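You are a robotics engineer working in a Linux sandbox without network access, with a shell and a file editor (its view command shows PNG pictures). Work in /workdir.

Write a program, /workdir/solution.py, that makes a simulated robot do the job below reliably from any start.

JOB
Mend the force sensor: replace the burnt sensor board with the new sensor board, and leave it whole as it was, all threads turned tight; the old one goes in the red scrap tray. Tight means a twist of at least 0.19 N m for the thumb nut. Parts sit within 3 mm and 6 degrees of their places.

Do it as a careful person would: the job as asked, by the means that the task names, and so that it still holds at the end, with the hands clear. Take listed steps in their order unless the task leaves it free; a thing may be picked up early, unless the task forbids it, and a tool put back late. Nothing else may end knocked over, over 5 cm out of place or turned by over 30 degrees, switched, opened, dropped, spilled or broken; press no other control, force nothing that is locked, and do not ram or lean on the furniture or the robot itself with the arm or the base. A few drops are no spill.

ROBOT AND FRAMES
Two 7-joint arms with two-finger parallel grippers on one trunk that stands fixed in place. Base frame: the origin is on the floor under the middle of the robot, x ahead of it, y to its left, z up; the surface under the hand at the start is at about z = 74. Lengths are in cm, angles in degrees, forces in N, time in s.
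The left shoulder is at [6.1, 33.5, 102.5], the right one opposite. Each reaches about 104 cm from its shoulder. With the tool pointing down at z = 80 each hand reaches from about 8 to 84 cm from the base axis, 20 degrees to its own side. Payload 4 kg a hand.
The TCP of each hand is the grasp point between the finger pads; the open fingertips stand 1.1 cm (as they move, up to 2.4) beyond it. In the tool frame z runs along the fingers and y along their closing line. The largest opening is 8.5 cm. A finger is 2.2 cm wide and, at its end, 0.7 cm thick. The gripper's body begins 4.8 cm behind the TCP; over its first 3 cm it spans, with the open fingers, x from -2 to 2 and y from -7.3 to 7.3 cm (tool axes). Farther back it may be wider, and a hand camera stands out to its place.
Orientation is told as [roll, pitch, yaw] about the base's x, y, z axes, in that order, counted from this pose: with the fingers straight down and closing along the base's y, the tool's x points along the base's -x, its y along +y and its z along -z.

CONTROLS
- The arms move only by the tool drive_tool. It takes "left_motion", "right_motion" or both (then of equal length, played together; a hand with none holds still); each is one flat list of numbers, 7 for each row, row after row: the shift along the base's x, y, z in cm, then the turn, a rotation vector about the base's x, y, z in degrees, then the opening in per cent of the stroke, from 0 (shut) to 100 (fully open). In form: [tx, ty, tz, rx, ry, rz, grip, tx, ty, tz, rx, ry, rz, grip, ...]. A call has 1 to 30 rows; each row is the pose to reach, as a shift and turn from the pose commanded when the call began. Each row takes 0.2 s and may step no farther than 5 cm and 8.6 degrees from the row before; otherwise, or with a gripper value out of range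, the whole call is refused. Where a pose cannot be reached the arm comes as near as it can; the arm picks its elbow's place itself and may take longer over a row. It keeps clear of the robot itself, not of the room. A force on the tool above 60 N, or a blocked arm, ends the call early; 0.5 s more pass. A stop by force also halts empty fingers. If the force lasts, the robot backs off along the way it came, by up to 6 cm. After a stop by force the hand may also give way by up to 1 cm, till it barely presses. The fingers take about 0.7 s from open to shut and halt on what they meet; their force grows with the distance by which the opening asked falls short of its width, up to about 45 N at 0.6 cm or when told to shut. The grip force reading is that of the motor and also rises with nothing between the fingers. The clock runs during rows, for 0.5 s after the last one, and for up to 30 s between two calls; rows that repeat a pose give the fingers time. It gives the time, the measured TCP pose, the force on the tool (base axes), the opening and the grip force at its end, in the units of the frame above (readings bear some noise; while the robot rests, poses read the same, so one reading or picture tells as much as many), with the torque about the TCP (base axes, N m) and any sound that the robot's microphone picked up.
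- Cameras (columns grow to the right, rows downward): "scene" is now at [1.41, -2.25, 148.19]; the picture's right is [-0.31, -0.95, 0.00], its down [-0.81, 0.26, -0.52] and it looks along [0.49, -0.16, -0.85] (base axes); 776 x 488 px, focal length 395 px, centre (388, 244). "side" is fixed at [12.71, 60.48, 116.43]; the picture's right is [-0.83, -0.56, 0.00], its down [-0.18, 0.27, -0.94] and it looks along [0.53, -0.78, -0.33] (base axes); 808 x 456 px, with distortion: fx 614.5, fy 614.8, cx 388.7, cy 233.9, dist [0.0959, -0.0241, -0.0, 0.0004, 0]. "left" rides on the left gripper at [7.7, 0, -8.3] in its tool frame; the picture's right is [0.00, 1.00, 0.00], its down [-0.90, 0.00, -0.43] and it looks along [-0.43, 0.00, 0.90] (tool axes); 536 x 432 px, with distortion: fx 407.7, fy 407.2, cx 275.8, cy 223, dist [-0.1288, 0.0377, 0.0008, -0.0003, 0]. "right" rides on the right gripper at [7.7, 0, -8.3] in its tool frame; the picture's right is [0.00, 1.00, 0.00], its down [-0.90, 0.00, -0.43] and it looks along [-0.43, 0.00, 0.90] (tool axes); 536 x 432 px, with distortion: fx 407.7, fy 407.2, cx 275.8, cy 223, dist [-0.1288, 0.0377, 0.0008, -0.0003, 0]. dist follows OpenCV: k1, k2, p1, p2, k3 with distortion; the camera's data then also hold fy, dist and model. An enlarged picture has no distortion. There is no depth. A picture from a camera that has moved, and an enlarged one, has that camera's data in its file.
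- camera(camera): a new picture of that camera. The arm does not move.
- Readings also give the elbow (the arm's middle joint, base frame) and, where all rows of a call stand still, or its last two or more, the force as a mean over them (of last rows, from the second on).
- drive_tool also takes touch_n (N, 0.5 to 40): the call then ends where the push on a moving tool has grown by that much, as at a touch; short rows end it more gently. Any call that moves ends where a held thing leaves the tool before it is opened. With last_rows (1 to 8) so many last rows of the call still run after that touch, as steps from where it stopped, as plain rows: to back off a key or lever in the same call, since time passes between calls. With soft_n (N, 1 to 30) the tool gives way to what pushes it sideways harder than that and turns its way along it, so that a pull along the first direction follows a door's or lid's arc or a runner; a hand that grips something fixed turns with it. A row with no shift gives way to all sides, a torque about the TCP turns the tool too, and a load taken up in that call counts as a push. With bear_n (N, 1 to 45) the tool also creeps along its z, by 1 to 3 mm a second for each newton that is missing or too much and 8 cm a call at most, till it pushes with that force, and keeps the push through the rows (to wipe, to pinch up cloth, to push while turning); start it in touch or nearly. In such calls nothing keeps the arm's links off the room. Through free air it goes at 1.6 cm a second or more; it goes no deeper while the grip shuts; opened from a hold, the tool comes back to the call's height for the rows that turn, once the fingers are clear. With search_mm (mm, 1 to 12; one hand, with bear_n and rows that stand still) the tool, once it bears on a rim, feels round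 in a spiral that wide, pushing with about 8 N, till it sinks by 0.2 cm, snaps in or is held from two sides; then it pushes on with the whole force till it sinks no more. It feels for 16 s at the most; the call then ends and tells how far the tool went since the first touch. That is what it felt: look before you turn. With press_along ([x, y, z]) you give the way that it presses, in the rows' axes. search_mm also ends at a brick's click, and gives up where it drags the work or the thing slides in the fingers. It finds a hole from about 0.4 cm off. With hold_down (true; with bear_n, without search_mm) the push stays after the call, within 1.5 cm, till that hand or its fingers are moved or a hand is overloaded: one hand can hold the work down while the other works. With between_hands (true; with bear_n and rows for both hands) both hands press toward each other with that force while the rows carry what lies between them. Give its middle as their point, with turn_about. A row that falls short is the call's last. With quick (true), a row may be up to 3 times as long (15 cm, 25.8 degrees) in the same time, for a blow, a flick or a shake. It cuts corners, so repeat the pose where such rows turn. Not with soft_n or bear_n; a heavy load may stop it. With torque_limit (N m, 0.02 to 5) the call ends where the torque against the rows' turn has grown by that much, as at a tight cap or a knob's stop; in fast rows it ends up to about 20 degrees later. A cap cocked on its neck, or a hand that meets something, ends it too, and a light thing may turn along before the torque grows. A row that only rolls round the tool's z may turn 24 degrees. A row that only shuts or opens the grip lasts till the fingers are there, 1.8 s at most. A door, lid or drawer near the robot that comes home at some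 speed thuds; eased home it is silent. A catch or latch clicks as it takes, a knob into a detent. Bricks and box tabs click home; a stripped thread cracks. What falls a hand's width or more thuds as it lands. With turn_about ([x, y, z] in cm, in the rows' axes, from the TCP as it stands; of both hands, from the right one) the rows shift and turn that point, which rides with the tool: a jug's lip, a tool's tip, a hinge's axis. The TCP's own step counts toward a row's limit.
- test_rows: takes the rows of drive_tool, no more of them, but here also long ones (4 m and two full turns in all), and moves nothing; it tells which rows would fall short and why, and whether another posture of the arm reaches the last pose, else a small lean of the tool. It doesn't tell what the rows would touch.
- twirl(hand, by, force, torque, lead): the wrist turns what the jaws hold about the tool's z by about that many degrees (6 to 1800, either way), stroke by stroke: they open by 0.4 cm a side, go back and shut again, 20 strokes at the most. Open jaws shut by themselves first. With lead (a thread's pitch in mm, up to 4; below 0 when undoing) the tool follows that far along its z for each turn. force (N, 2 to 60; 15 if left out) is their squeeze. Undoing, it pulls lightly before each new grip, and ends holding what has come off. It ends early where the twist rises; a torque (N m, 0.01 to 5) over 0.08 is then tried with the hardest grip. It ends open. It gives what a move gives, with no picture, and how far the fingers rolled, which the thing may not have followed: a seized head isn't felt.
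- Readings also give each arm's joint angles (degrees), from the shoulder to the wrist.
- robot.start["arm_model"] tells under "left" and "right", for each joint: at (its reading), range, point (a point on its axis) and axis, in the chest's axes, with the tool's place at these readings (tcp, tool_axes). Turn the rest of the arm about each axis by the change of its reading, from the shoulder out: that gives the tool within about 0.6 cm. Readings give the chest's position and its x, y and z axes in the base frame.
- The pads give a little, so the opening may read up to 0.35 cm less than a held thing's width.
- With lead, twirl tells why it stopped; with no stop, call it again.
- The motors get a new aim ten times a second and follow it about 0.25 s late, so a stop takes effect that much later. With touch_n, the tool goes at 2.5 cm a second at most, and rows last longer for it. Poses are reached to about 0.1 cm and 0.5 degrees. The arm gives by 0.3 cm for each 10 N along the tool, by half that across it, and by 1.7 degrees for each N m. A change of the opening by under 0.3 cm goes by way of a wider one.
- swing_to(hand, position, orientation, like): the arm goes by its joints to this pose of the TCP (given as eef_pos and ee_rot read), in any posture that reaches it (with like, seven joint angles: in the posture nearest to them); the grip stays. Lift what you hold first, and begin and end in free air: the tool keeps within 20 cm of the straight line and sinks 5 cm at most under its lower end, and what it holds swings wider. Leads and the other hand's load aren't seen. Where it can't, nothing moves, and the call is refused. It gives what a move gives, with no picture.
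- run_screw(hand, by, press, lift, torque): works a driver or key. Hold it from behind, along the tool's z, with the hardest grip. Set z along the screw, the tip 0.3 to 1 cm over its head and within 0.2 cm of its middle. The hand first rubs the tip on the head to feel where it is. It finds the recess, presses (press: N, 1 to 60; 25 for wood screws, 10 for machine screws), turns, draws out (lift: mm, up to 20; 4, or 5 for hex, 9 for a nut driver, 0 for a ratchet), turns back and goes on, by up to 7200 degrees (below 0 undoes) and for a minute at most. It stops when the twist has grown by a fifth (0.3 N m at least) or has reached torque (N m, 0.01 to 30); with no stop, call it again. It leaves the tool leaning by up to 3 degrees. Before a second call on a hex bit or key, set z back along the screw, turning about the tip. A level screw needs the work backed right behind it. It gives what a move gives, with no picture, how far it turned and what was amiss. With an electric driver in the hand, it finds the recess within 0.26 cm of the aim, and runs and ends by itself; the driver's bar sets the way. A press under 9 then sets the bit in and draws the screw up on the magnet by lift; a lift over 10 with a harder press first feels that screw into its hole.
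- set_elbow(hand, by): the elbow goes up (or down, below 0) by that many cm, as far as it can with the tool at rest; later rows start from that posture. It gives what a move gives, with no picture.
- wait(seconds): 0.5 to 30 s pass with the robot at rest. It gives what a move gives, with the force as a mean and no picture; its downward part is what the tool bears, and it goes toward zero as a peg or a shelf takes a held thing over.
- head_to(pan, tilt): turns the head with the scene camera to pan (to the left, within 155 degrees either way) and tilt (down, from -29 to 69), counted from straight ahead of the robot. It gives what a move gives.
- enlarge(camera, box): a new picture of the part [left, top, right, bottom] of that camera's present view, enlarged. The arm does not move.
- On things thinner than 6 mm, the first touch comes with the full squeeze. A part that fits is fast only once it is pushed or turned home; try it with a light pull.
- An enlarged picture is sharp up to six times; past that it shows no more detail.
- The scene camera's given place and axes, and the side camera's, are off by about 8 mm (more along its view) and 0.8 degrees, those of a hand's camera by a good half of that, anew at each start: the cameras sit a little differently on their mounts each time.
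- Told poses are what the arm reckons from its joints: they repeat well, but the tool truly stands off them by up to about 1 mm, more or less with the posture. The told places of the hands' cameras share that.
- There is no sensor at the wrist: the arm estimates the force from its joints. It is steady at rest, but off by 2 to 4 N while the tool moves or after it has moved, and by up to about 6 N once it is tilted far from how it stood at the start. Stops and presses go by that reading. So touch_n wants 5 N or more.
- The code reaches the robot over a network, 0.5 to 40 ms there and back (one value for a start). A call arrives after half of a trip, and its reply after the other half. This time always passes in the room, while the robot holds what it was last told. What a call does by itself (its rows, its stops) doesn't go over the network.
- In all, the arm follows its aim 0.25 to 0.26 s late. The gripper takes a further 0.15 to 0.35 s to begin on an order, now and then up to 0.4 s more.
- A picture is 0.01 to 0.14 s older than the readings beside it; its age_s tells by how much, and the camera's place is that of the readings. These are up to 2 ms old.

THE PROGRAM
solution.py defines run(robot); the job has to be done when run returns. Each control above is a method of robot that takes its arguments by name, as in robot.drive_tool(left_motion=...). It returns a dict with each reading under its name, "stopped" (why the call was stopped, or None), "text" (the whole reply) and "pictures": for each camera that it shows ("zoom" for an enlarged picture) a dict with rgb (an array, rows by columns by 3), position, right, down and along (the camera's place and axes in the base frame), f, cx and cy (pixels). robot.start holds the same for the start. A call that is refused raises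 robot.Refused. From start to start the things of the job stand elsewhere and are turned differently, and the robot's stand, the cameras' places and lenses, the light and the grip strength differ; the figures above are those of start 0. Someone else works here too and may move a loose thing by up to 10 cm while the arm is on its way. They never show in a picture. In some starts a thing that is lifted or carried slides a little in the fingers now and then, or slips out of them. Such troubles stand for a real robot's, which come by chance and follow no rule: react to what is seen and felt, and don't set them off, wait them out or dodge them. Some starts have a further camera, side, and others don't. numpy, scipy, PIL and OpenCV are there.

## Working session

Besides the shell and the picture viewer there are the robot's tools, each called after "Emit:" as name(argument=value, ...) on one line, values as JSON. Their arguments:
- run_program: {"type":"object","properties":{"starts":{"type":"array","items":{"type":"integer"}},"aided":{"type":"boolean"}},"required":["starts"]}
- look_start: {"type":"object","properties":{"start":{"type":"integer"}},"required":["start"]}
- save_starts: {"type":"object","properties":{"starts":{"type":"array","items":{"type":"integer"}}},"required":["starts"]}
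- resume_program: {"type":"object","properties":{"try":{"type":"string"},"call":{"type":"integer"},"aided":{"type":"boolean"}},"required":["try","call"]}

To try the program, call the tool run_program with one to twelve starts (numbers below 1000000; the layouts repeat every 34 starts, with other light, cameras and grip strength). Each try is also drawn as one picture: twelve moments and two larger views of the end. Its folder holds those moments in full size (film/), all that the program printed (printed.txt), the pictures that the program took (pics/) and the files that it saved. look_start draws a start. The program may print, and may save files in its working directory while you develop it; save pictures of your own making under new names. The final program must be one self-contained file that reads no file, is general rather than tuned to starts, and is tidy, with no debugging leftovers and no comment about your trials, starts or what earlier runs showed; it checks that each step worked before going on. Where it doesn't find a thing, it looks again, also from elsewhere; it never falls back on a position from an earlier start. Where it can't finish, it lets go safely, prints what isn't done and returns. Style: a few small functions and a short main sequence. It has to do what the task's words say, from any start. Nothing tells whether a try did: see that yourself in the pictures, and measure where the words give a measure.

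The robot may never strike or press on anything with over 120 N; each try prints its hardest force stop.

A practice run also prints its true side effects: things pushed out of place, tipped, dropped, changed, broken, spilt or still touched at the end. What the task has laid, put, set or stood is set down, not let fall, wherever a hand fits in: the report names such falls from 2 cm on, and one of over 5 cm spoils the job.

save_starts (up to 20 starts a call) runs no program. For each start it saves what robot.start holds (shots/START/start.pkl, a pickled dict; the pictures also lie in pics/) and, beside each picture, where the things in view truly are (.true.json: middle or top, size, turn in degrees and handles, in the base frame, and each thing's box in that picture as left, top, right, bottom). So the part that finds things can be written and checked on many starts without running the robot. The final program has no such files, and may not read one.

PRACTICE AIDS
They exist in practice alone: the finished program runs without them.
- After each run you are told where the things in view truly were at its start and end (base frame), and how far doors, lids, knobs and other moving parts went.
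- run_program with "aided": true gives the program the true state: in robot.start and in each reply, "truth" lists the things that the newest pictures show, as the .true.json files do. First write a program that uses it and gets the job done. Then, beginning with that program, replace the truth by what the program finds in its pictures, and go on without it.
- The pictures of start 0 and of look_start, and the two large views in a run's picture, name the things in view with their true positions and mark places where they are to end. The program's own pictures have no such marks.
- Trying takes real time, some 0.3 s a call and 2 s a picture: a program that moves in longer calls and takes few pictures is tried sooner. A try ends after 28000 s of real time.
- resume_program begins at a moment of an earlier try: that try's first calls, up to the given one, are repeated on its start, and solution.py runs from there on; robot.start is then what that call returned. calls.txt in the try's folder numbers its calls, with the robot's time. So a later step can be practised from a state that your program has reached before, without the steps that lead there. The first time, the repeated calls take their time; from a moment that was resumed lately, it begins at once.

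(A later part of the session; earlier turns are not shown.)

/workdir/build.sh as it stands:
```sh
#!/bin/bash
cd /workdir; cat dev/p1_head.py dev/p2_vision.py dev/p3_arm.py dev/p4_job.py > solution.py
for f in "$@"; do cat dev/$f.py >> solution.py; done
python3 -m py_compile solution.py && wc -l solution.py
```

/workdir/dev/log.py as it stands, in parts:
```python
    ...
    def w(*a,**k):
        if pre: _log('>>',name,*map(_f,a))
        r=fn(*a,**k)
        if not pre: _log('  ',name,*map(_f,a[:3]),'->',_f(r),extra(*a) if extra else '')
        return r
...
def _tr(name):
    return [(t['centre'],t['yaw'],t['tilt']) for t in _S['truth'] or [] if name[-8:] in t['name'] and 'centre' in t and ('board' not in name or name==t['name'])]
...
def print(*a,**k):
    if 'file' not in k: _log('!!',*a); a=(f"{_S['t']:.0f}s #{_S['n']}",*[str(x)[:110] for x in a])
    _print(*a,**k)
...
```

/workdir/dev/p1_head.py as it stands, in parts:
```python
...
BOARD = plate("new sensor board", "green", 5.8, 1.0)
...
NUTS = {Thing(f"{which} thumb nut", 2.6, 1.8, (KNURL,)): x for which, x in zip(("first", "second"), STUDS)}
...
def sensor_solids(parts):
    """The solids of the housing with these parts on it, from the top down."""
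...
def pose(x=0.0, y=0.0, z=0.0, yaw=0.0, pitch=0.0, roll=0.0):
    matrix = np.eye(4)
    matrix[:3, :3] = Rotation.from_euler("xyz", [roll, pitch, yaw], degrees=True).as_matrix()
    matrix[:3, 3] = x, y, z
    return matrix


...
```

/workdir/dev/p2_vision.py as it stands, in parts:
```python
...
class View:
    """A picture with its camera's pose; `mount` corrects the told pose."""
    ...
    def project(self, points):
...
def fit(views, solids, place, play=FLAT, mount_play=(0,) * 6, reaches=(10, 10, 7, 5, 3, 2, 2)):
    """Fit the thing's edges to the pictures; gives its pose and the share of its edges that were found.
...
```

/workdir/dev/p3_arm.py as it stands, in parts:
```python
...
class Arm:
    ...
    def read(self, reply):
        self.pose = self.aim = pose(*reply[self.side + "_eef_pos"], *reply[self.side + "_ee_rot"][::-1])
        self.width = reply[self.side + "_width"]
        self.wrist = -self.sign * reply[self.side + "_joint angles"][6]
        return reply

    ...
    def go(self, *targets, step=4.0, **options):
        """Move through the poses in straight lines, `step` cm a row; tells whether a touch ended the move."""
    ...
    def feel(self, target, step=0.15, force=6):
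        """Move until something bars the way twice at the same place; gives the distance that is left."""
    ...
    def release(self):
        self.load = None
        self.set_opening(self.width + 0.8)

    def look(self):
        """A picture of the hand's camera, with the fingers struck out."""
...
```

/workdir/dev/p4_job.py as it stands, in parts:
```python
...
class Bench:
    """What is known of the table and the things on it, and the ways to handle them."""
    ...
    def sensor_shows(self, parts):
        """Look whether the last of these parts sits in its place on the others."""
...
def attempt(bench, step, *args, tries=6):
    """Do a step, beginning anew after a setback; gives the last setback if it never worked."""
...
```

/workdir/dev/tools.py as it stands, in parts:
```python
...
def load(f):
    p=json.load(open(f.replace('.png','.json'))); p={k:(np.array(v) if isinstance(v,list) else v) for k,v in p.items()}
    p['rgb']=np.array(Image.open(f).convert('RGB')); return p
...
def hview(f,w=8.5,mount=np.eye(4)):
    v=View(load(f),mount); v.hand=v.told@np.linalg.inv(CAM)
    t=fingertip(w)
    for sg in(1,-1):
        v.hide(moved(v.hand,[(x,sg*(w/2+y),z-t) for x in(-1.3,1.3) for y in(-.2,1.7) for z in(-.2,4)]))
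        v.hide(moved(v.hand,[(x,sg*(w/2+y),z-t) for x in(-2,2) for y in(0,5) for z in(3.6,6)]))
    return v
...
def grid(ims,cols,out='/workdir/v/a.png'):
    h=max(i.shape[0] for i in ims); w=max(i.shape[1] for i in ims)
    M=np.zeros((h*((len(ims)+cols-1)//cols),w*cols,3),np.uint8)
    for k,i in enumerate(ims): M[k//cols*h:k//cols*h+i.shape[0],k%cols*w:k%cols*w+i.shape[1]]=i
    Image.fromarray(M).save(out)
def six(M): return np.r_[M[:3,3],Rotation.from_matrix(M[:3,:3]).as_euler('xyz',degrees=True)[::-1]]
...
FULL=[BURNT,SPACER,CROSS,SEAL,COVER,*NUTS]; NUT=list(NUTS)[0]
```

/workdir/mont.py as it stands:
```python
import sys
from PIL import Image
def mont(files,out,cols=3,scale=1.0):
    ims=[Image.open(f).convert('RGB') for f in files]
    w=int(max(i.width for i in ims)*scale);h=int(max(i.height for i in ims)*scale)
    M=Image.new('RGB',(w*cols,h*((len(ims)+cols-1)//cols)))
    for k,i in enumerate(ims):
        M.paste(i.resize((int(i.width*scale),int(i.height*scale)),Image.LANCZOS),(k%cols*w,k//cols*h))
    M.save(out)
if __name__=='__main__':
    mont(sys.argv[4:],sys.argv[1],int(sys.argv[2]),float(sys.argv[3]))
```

```bash
cd /workdir && cat >> dev/tools.py <<'E'
import re
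def shot(run,call):
    """View of the last picture at or before that call, with mount and finger width from the log."""
    files=sorted((f for f in glob.glob(f'/workdir/runs/{run}/pics/*.png') if '/000_' not in f),key=lambda f:int(f.split('/')[-1].split('_')[0]))
    k=-1; mounts={'left':np.eye(4),'right':np.eye(4)}; w={'l':8.5,'r':8.5}
    for l in open(f'/workdir/runs/{run}/log.txt'):
        m=re.search(r'calibrate (\w+).*\[([^\[]*)\] *$',l)
        if m: mounts[m[1]]=pose(*map(float,m[2].split()))
    for l in open(f'/workdir/runs/{run}/log.txt'):
        m=re.match(r' *[\d.]+ #(\d+)',l)
        if m and int(m[1])>call: break
        m=re.search(r'(?:drive|twirl) ([lr]) .* w ([\d.]+)',l)
        if m: w[m[1]]=float(m[2])
        if ' camera {' in l or ' enlarge {' in l: k+=1; ww=dict(w)
    f=files[k]; side=f.split('_')[-1][:-4]
    v=View(load(f),np.eye(4)) if side=='scene' else hview(f,ww[side[0]],mounts[side]); v.file=f; v.raw=load(f)['rgb']
    return v
def crop(v,P,half=70,sc=3,gamma=0.6):
    u=v.project(np.array(P,float)); im=cv2.getRectSubPix(v.raw,(2*half,2*half),tuple(map(float,np.round(u)+.5)))
    return cv2.resize((255*(im/255)**gamma).astype(np.uint8),None,fx=sc,fy=sc,interpolation=cv2.INTER_CUBIC)
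E
grep -A12 "screw_on" runs/015_start19/log.txt | head -16 | cut -c1-200; grep -B4 -m1 "not the uppermost" runs/015_start2/log.txt | cut -c1-200; grep -B16 -m1 "do not agree" runs/015_start14/log.txt | cut -c1-170
cat > /tmp/t.py <<'E'
exec(open('/workdir/dev/tools.py').read())
g=lambda v:(255*(v.raw/255)**.7).astype(np.uint8)
grid([g(shot(*a)) for a in [('015_start3',401),('015_start2',391),('015_start19',316),('015_start2',165),('015_start14',200),('015_start19',314)]],3)
E
python3 /tmp/t.py
```

```text
 557.1 #312 >> screw_on  first thumb nut
 557.1 #312 >> pick  first thumb nut
 559.5 #313       drive l 8  [49.82, 7.88, 88.4] [0.1, 0.5, 150.0] w 8.53 0.0 F [1.8, -0.9, 0.4] j [12, 89, 7]
 559.5 #314       camera {'camera': 'left'}
 559.5 #314    candidates  [s] 73.99 -> [[50.1   7.9  73.99 90.1   0.    0.  ]] 
 559.5 #314    fit [] [s] [50.1   7.9  73.99 90.1   0.    0.  ] -> [[49.88  7.87 73.99 91.05  0.    0.  ],1.00] 
 559.5 #314    colour_share  s [49.88  7.87 73.99 91.05  0.    0.  ] -> 1.00 
 559.5 #314    recognise   first thumb nut -> [49.88  7.87 73.99 90.1   0.    0.  ] [([55.2, -6.7, 74.9], -112.0, 0), ([49.9, 7.9, 74.9], -113.0, 0)]
 561.2 #315       drive l 3  [49.87, 7.88, 79.88] [0.0, 0.1, 149.9] w 3.84 0.0 F [1.6, 1.0, 1.1] j [11, 93, 10]
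 561.2 #316       camera {'camera': 'left'}
 561.2 #316    candidates  [s] 73.99 -> [[50.1   7.9  73.99 90.1   0.    0.  ]] 
 561.2 #316    fit [] [s] [50.1   7.9  73.99 90.1   0.    0.  ] -> [[49.89  7.97 73.99 76.55  0.    0.  ],0.47] 
 561.2 #316    recognise   first thumb nut -> None [([55.2, -6.7, 74.9], -112.0, 0), ([49.9, 7.9, 74.9], -113.0, 0)]
--
 566.0 #319 >> screw_on  first thumb nut
 566.0 #319 >> pick  first thumb nut
 359.9 #164       drive r 9  [69.53, -6.1, 88.3] [0.0, -0.2, -90.5] w 6.67 0.1 F [0.4, -0.7, -1.2] j [-31, 29, 58]
 359.9 #165       camera {'camera': 'right'}
 359.9 #165    fit [] [s] [ 69.52  -5.    78.03 -90.28   0.     0.  ] -> [[ 69.48  -4.95  78.34 -90.79   0.     0.  ],0.70] 
 359.9 #165    sensor_shows  [burnt sensor board,spacer frame] -> False 
 359.9 #165 !! Setback: the spacer frame is not the uppermost part
 382.9 #190       drive r 1  [36.07, -45.97, 102.03] [0.0, 0.2, -90.1] w 6.65 0.1 F [-1.7, -1.6, -0.5] j [-56, 105, 104]
 385.6 #191       drive l 11  [56.09, 12.67, 88.24] [0.0, -0.1, 89.8] w 8.51 0.2 F [1.0, 0.1, -1.1] j [-18, 80, 58]
 385.6 #192       camera {'camera': 'left'}
 385.6 #192    candidates  [s] 73.99 -> [[55.5  13.6  73.99 90.    0.    0.  ]] 
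 385.6 #192    fit [] [s] [55.5  13.6  73.99 90.    0.    0.  ] -> [[55.59 13.43 73.99 91.05  0.    0.  ],0.68] 
 385.6 #192    colour_share  s [55.59 13.43 73.99 91.05  0.    0.  ] -> 1.00 
 385.6 #192    recognise   burnt sensor board -> [55.59 13.43 73.99 91.05  0.    0.  ] [([56.2, 12.7, 74.5], -90.0, 0)]
 391.1 #193       drive l 22  [55.65, 12.44, 88.34] [-0.1, -0.1, -88.9] w 8.51 0.0 F [-0.7, -0.8, -1.5] j [28, 82, -98]
 391.1 #194       camera {'camera': 'left'}
 393.8 #195       drive l 11  [56.54, 13.43, 92.3] [0.1, 0.1, -179.4] w 8.51 0.0 F [-0.4, 0.0, -1.2] j [5, 77, -19]
 393.8 #196       camera {'camera': 'left'}
 396.6 #197       drive l 11  [52.1, 14.4, 88.26] [-0.4, 0.0, 90.8] w 8.51 0.1 F [-0.2, -0.9, -0.8] j [-18, 90, 56]
 396.6 #198       camera {'camera': 'left'}
 397.6 #199       drive l 2  [59.09, 14.51, 88.27] [0.2, 0.0, 90.9] w 8.51 0.0 F [0.1, -0.8, -1.2] j [-18, 74, 60]
 397.6 #200       camera {'camera': 'left'}
 397.6 #200    fit [,,,] [s] [55.59 13.43 73.99 91.05  0.    0.  ] -> [[55.68 13.25 73.99 90.5   0.    0.  ],0.59] 
 397.6 #200 !! Setback: the hand's pictures do not agree with each other
```

View /workdir/v/a.png

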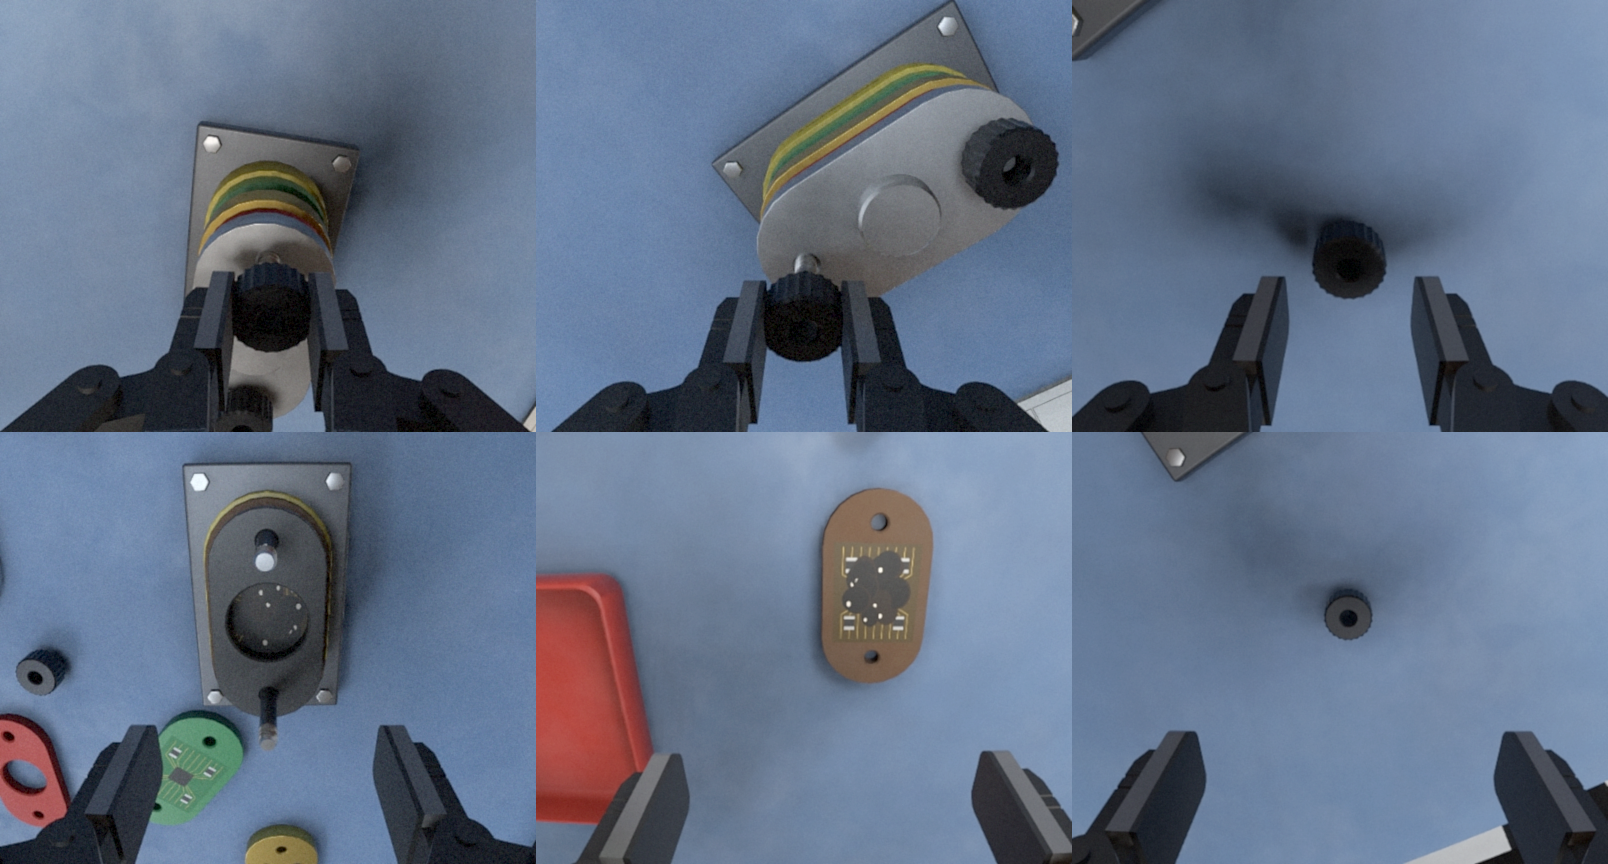

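```bash
cd /workdir && for s in 0 1 2 3 5 14 19 23; do awk -v s=$s '/>> put_on|>> start_thread/{n=0} />> line_up/{n++; if(n>1) print s, $0}' runs/015_start$s/log.txt; done; grep -h -A14 ">> start_thread" runs/015_start0/log.txt | grep -v "camera {\| fit" | cut -c1-170 | head -14; cat > /tmp/t.py <<'E'
exec(open('/workdir/dev/tools.py').read())
for s in (0,2,14,23):
    run=f'015_start{s}'; k=0; out=[]
    seq=[FULL[:5],FULL[:4],FULL[:3],FULL[:2],FULL[:1]]; N=[BOARD]+FULL[1:]; seq+=[N[:i] for i in range(1,8)]
    for l in open(f'runs/{run}/log.txt'):
        m=re.search(r'calibrate \w+ \[s,s.*-> \[([^\]]*)\]',l)
        if m: S=pose(*map(float,m[1].split())); print(s,six(S)[:4])
        m=re.search(r'#(\d+) +sensor_shows.*True',l)
        if m:
            v=shot(run,int(m[1])); p,sh=fit([v],sensor_solids(seq[k]),S,(.3,.3,0,2,0,0),reaches=(7,5,3,2,2)); k+=1
            d=six(p)-six(S); out.append(f'{d[0]:.2f},{d[1]:.2f},{d[3]:.1f}({sh*100:.0f})')
    print(*out)
import pickle
d=pickle.load(open('shots/0/start.pkl','rb')); print([j['range'] for j in d['arm_model']['right']['joints']] if 'joints' in d['arm_model']['right'] else d['arm_model']['right'])
E
python3 /tmp/t.py; ls runs/00[3-7]*/pics | grep -i zoom.png | tr '\n' ' '
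```

```text
14  589.3 #332 >> line_up  [ 64.37  -9.91  83.39 -90.32   0.     0.  ]
23  504.5 #273 >> line_up  [ 54.52 -15.09  83.42 -89.84   0.     0.  ]
 570.8 #336 >> start_thread  first thumb nut
 570.8 #336 >> line_up  [ 64.46 -11.21  83.39 -34.56   0.     0.  ]
 574.9 #337       drive r 18  [64.51, -11.23, 86.86] [0.1, 0.1, -34.6] w 2.39 45.2 F [-1.0, -0.8, 0.2] j [-51, 58, 102]
--
 726.4 #398 >> start_thread  second thumb nut
 726.4 #398 >> line_up  [ 64.45 -18.81  83.39 -41.35   0.     0.  ]
 730.3 #399       drive r 17  [64.4, -18.81, 86.85] [0.1, 0.1, -41.4] w 2.52 45.0 F [0.3, -1.8, -0.4] j [-70, 64, 92]
0 [ 64.46 -15.01  73.99 -90.07]
-0.05,-0.01,0.3(96) -0.08,0.03,0.3(93) -0.04,0.04,0.2(90) -0.05,0.01,0.3(88) -0.01,0.01,0.4(95) -0.06,-0.01,0.2(93) -0.04,-0.02,0.1(86) -0.03,-0.02,0.5(91) -0.02,-0.01,0.4(91) 0.02,-0.02,0.3(95) -0.02,0.02,0.4(90) -0.06,-0.03,-0.2(96)
2 [ 69.52  -5.    74.03 -90.28]
0.03,0.02,0.0(92) 0.01,0.05,0.1(88) 0.01,0.01,-0.0(89) 0.04,0.03,0.1(86) -0.02,0.05,0.1(91) 0.01,0.04,0.2(91) -0.05,0.02,-0.1(83) 0.01,0.04,-0.0(86) -0.00,0.02,0.1(89) 0.03,0.04,0.2(90) -0.02,0.07,0.1(85) 0.04,0.02,-0.2(90)
14 [ 64.37  -9.91  73.99 -90.32]
-0.07,-0.03,0.5(98) -0.04,-0.02,0.6(89) -0.11,0.02,0.4(89) -0.08,0.00,0.5(85) -0.10,0.03,0.6(93) -0.06,0.02,0.5(93) -0.07,0.03,0.6(83) -0.08,0.04,0.3(89) -0.08,0.02,0.4(90) -0.05,-0.02,0.1(94) -0.14,0.04,0.2(91) -0.12,-0.03,-0.4(92)
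23 [ 54.52 -15.09  74.02 -89.84]
0.05,-0.11,-0.8(96) 0.03,-0.12,-0.7(93) 0.05,-0.13,-0.6(91) -0.01,-0.14,-0.6(90) 0.02,-0.12,-0.6(97) -0.02,-0.11,-0.7(95) -0.00,-0.12,-0.6(90) 0.02,-0.10,-0.6(91) 0.08,-0.13,-0.7(92) 0.05,-0.10,-0.7(95) -0.05,-0.04,0.1(89) -0.08,-0.02,-0.0(91)
{'at': [-44.81, 31.15, -82.34, 84.7, 30.86, 90.54, 144.09], 'range': [[-175.0, 175.0], [-126.0, 126.0], [-175.0, 175.0], [2.0, 145.0], [-175.0, 175.0], [-117.0, 117.0], [-175.0, 175.0]], 'point': [[6.0, -33.0, -12.84], [5.62, -33.38, 0.0], [12.89, -41.5, 18.0], [20.29, -48.73, 36.33], [36.85, -36.07, 36.88], [45.42, -29.84, 36.99], [45.43, -29.82, 20.24]], 'axis': [[0.0, 0.0, 1.0], [0.7048, 0.7094, 0.0], [-0.367, 0.3646, -0.8558], [-0.5078, 0.6923, 0.5127], [-0.81, -0.5864, -0.0105], [-0.5864, 0.81, -0.0002], [-0.001, -0.0005, 1.0]], 'slides': [False, False, False, False, False, False, False], 'tcp': [45.44, -29.82, 6.04], 'tool_axes': [[-1.0, 0.0001, -0.001], [0.0001, 1.0, 0.0005], [0.001, 0.0005, -1.0]]}
001_zoom.png 001_zoom.png 004_zoom.png 007_zoom.png 038_zoom.png 041_zoom.png 044_zoom.png 047_zoom.png 050_zoom.png 053_zoom.png 056_zoom.png 058_zoom.png 097_zoom.png 113_zoom.png 128_zoom.png 144_zoom.png 160_zoom.png 170_zoom.png 173_zoom.png 174_zoom.png 
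```

```bash
cd /workdir && cat > dev/e2.py <<'E'

def _run(robot):
    b=Bench(robot); a,o=b.arms; b.sensor=pose(64.46,-15.01,74,-90.07); a.opening=0
    P=pose(40,0,92,-90)
    a.go(pose(z=3)@a.pose); a.go(P); o.go(pose(40,25,92,90),pose(40,7,92,90,88))
    robot.enlarge(camera='left',box=[170,120,370,300]); 
    a.go(pose(40,-1,92,-90,88)); robot.enlarge(camera='left',box=[150,150,390,360])
    o.opening=7; o.go(pose(40,5.5,92,90,88)); a.look(); robot.camera(camera='scene')
    o.go(pose(40,25,92,90)); a.go(P); a.go(pose(40,-15,80,-90),pose(40,-15,80,-90,68)); a.feel(pose(40,-15,75.5,-90,68)); robot.camera(camera='scene'); a.release(); a.opening=5.8
    a.go(pose(40,-15,84,-90,68),pose(40,-15,88,-90)); a.look(); print(_tr('thumb nut'))
    a.go(P,pose(40,-2.2,90.6,-90,89)); o.go(pose(40,7,93.4,90,89)); print(o.feel(pose(40,1.2,93.4,90,89),step=.4,force=10)); o.look(); a.look()
E
./build.sh log e2
```

```text
1019 solution.py
```

Emit:
resume_program(try="runs/015_start0", call=337, aided=true)

```text
start 0: the program crashed; ended at 583 s after 5 calls; force stops 0; side effects: none; picture: runs/016_start0/film.png
truly, at the start (base frame, cm): new sensor board middle [56.5, -20.3, 74.5], turned 108.0 degrees; spacer frame middle [64.5, -15.0, 78.5], turned -90.0 degrees; measuring cross middle [64.5, -15.0, 79.6], turned -90.0 degrees; dust seal middle [64.5, -15.0, 80.6], turned -90.0 degrees; tool plate middle [64.5, -15.0, 82.0], turned -90.0 degrees; thumb nut middle [64.5, -11.2, 83.0], turned -90.0 degrees; thumb nut middle [64.5, -18.8, 83.0], turned -90.0 degrees; burnt sensor board middle [64.5, -15.0, 77.5], turned -90.0 degrees; red scrap tray top [76.0, 15.0, 74.4], turned -90.0 degrees; sensor housing middle [64.5, -15.0, 78.5], turned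 -90.0 degrees; tennis ball middle [69.4, -50.8, 77.7], turned -82.0 degrees
truly, at the end (base frame, cm): new sensor board middle [64.5, -15.0, 77.5], turned 90.0 degrees; spacer frame middle [64.5, -15.0, 78.5], turned -90.0 degrees; measuring cross middle [64.5, -15.0, 79.6], turned -90.0 degrees; dust seal middle [64.5, -15.0, 80.6], turned -90.0 degrees; tool plate middle [64.5, -15.0, 82.0], turned -90.0 degrees; thumb nut middle [40.0, 0.2, 74.9], turned 112.0 degrees; thumb nut middle [60.7, -0.5, 74.9], turned 22.0 degrees; burnt sensor board middle [76.1, 14.8, 74.9], turned -90.0 degrees; red scrap tray top [76.0, 15.0, 74.4], turned -90.0 degrees; sensor housing middle [64.4, -15.0, 78.5], turned -90.0 degrees; red scrap tray middle [76.0, 15.0, 75.5], turned -90.0 degrees
Traceback (most recent call last):
  File "solution.py", line 1008, in run
    t=_time.time(); _run(_R(robot)); _print('real',round(_time.time()-t))
                    ~~~~^^^^^^^^^^^
  File "solution.py", line 1015, in _run
    a.go(pose(40,-1,92,-90,88)); robot.enlarge(camera='left',box=[150,150,390,360])
    ~~~~^^^^^^^^^^^^^^^^^^^^^^^
  File "solution.py", line 398, in go
    touched = self.drive([(hand, self.opening) for hand in path[:30]], **options)
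  File "solution.py", line 380, in drive
    raise Setback(reply["stopped"])
<run_path>.Setback: stopped in row 4 (right hand): the held thing left the tool; the commanded pose is now the measured one
```

```bash
cd /workdir; cat runs/016_start0/log.txt | cut -c1-250 | grep -v "camera {\|colour_share\|candidates"; python3 mont.py v/a.png 4 0.6 $(ls runs/016_start0/pics/*.png | grep -v /000_)
```

```text
 575.7 #1       drive r 1  [64.41, -11.18, 89.76] [0.0, 0.1, -34.6] w 2.39 44.6 F [-0.3, -1.3, -1.4] j [-51, 55, 103]
 577.6 #2       drive r 7  [40.01, -0.11, 92.04] [0.3, -0.3, -90.1] w 2.39 45.2 F [2.3, -1.1, 0.6] j [-31, 91, 29]
 581.5 #3       drive l 17  [39.99, 7.01, 92.01] [0.0, 88.0, 90.2] w 8.53 0.1 F [4.2, 1.5, -0.4] j [-58, 123, 158]
 581.5 #4       enlarge {'camera': 'left', 'box': [170, 120, 370, 300]}
 582.8 #5       drive r 11  [40.03, -0.32, 91.86] [0.5, 17.7, -90.0] w 0.0 35.7 F [1.5, -0.2, 0.9] j [-40, 105, 44] heard: thud stopped in row 4 (right hand): the held thing left the tool; the commanded pose is now the measured one
```

View /workdir/v/a.png

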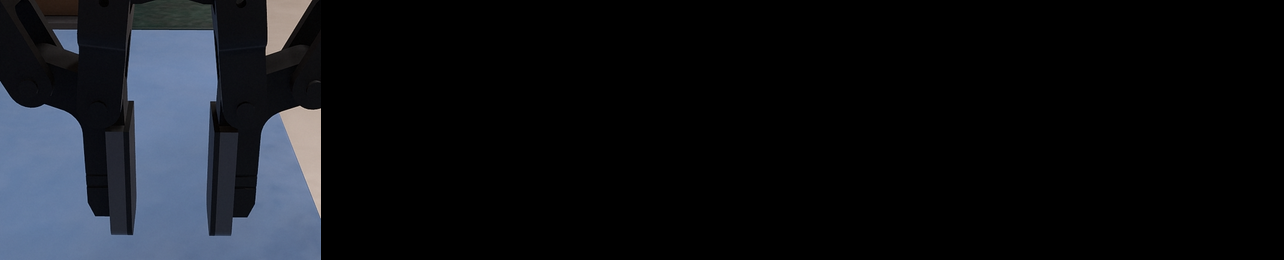

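```bash
cd /workdir && cat > dev/e2.py <<'E'

def _run(robot):
    b=Bench(robot); a,o=b.arms; b.sensor=pose(64.46,-15.01,74,-90.07); a.opening=0; a.calibrated=True; a.mount=pose(0.07,0.19,0.32,-0.45,-0.38,-0.16)
    nut=list(NUTS)[0]; b.parts=[BOARD]+b.parts[1:5]
    a.load=nut; a.held=pose(z=-2.88); attempt(b,b.set_down,pose(45,0,74,-90),tries=1)
    P=pose(45,0,92,-90)
    o.go(pose(45,25,92,90),pose(45,7,92,90,88)); attempt(b,b.pick,nut); a.go(P)
    robot.enlarge(camera='left',box=[170,220,370,400]); 
    a.go(pose(45,-1,92,-90,88)); robot.enlarge(camera='left',box=[150,150,390,360]); robot.camera(camera='scene')
    a.go(P); a.go(pose(45,-15,80,-90),pose(45,-15,80,-90,68)); a.feel(pose(45,-15,75.5,-90,68)); robot.camera(camera='scene'); a.release(); a.opening=5.8
    a.go(pose(45,-15,84,-90,68),pose(45,-15,88,-90)); a.look(); print(_tr('thumb nut'))
    o.go(pose(45,12,92,90,88)); o.opening=7
    a.go(P,pose(45,-1.5,90.6,-90,89)); o.go(pose(45,7,93.4,90,89)); print(o.feel(pose(45,1.2,93.4,90,89),step=.4,force=10)); o.look(); a.look()
E
./build.sh log e2
```

```text
1021 solution.py
```

Emit:
resume_program(try="runs/015_start0", call=337, aided=true)

```text
start 0: the program ran to its end; ended at 650 s after 46 calls; force stops 0; side effects: none; picture: runs/017_start0/film.png
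truly, at the start (base frame, cm): new sensor board middle [56.5, -20.3, 74.5], turned 108.0 degrees; spacer frame middle [64.5, -15.0, 78.5], turned -90.0 degrees; measuring cross middle [64.5, -15.0, 79.6], turned -90.0 degrees; dust seal middle [64.5, -15.0, 80.6], turned -90.0 degrees; tool plate middle [64.5, -15.0, 82.0], turned -90.0 degrees; thumb nut middle [64.5, -11.2, 83.0], turned -90.0 degrees; thumb nut middle [64.5, -18.8, 83.0], turned -90.0 degrees; burnt sensor board middle [64.5, -15.0, 77.5], turned -90.0 degrees; red scrap tray top [76.0, 15.0, 74.4], turned -90.0 degrees; sensor housing middle [64.5, -15.0, 78.5], turned -90.0 degrees; tennis ball middle [69.4, -50.8, 77.7], turned -82.0 degrees
truly, at the end (base frame, cm): new sensor board middle [64.5, -15.0, 77.5], turned 90.0 degrees; spacer frame middle [64.5, -15.0, 78.5], turned -90.0 degrees; measuring cross middle [64.5, -15.0, 79.6], turned -90.0 degrees; dust seal middle [64.5, -15.0, 80.6], turned -90.0 degrees; tool plate middle [64.5, -15.0, 82.0], turned -90.0 degrees; thumb nut middle [45.3, -13.5, 75.2], turned -175.0 degrees; thumb nut middle [60.7, -0.5, 74.9], turned 22.0 degrees; burnt sensor board middle [76.1, 14.8, 74.9], turned -90.0 degrees; red scrap tray top [76.0, 15.0, 74.4], turned -90.0 degrees; sensor housing middle [64.4, -15.0, 78.5], turned -90.0 degrees; red scrap tray middle [76.0, 15.0, 75.5], turned -90.0 degrees
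602s #16 Setback: the fingers met something on the way to the first thumb nut
638s #40 [([45.3, -13.5, 75.2], -175.0, 90), ([60.7, -0.5, 74.9], 22.0, 0)]
650s #44 0.0
real 97
```

```bash
cd /workdir; cat runs/017_start0/log.txt | cut -c1-250 | grep -v "camera {\|colour_share\|candidates" | tail -22; python3 mont.py v/a.png 4 0.6 $(ls runs/017_start0/pics/*.png | grep -v /000_ | tail -7)
```

```text
 609.4 #23    recognise   first thumb nut -> [ 44.91   0.08  74.   -89.9    0.     0.  ] [([45.0, 0.1, 74.9], 112.0, 0), ([60.7, -0.5, 74.9], 22.0, 0)]
 609.4 #23 >> take  first thumb nut [ 44.91   0.08  74.   -89.9    0.     0.  ] G(0.1 [  44.91    0.08   76.88 -149.9     0.      0.  ] 3.8)
 610.2 #24       drive r 1  [44.89, 0.11, 78.89] [0.0, -0.2, -149.7] w 3.84 0.2 F [-0.1, 0.6, 1.6] j [-18, 91, -25]
 612.2 #25       drive r 7 {'touch_n': 8} [45.01, 0.27, 77.16] [-0.3, 0.6, -150.2] w 3.84 0.0 F [0.1, 0.6, 6.5] j [-17, 92, -26]
 613.3 #26       drive r 1  [45.04, 0.26, 77.21] [-0.2, 0.7, -150.1] w 2.56 44.7 F [0.1, 1.2, 6.7] j [-17, 92, -26]
 615.2 #27       drive r 7 {'touch_n': 20} [44.92, 0.09, 79.93] [-0.1, -0.1, -150.2] w 2.56 44.3 F [-0.3, 0.9, 0.0] j [-18, 91, -25]
 617.4 #28       drive r 8  [44.99, 0.02, 92.07] [0.1, 0.1, -89.6] w 2.56 44.7 F [0.6, -1.1, 0.9] j [-39, 83, 30]
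 617.4 #29       enlarge {'camera': 'left', 'box': [170, 220, 370, 400]}
 620.1 #30       drive r 11  [45.1, -1.0, 91.96] [0.1, 88.3, -90.3] w 2.56 45.0 F [1.6, -1.6, -0.4] j [-83, 114, 85]
 620.1 #31       enlarge {'camera': 'left', 'box': [150, 150, 390, 360]}
 623.0 #33       drive r 11  [44.98, -0.03, 92.02] [0.1, -0.1, -90.0] w 2.56 44.8 F [-1.4, -0.5, 1.7] j [-37, 83, 30]
 626.4 #34       drive r 14  [44.99, -14.98, 80.07] [0.2, 68.2, -89.7] w 2.56 45.1 F [0.7, -2.0, 0.7] j [-70, 111, 88]
 632.4 #35       drive r 30 {'touch_n': 6} [45.02, -15.0, 76.41] [0.6, 68.0, -89.4] w 2.56 44.8 F [2.0, -2.0, 2.0] j [-68, 109, 90] TOUCH
 633.7 #36       drive r 7 {'touch_n': 6} [44.98, -15.01, 76.4] [0.9, 68.3, -89.1] w 2.56 44.7 F [1.6, -2.2, 1.5] j [-68, 109, 90] TOUCH
 634.9 #38       drive r 1  [44.99, -15.01, 76.41] [-0.4, 67.8, -90.3] w 3.36 0.0 F [1.6, -2.0, 0.6] j [-67, 109, 90]
 638.4 #39       drive r 11  [44.96, -14.97, 87.95] [0.2, 0.0, -90.2] w 5.84 0.1 F [-0.7, -0.9, -0.4] j [-44, 103, 37]
 638.4 #40 !! [([45.3, -13.5, 75.2], -175.0, 90), ([60.7, -0.5, 74.9], 22.0, 0)]
 639.3 #41       drive l 2  [45.09, 12.09, 90.84] [48.2, 85.3, 138.6] w 8.53 0.1 F [4.4, 0.9, -1.3] j [-55, 112, 141]
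 643.6 #42       drive r 15  [44.93, -1.43, 90.51] [3.6, 88.7, -86.4] w 5.84 0.1 F [0.3, -2.1, 0.2] j [-84, 113, 81]
 646.5 #43       drive l 12  [44.96, 6.95, 93.37] [8.7, 89.2, 98.6] w 6.99 0.1 F [4.0, 1.6, -1.2] j [-61, 114, 145]
 650.1 #44       drive l 15 {'touch_n': 10} [44.96, 1.11, 93.36] [6.7, 89.2, 96.6] w 6.99 0.1 F [4.1, 1.7, -1.2] j [-66, 115, 150]
 650.1 #44 !! 0.0
```

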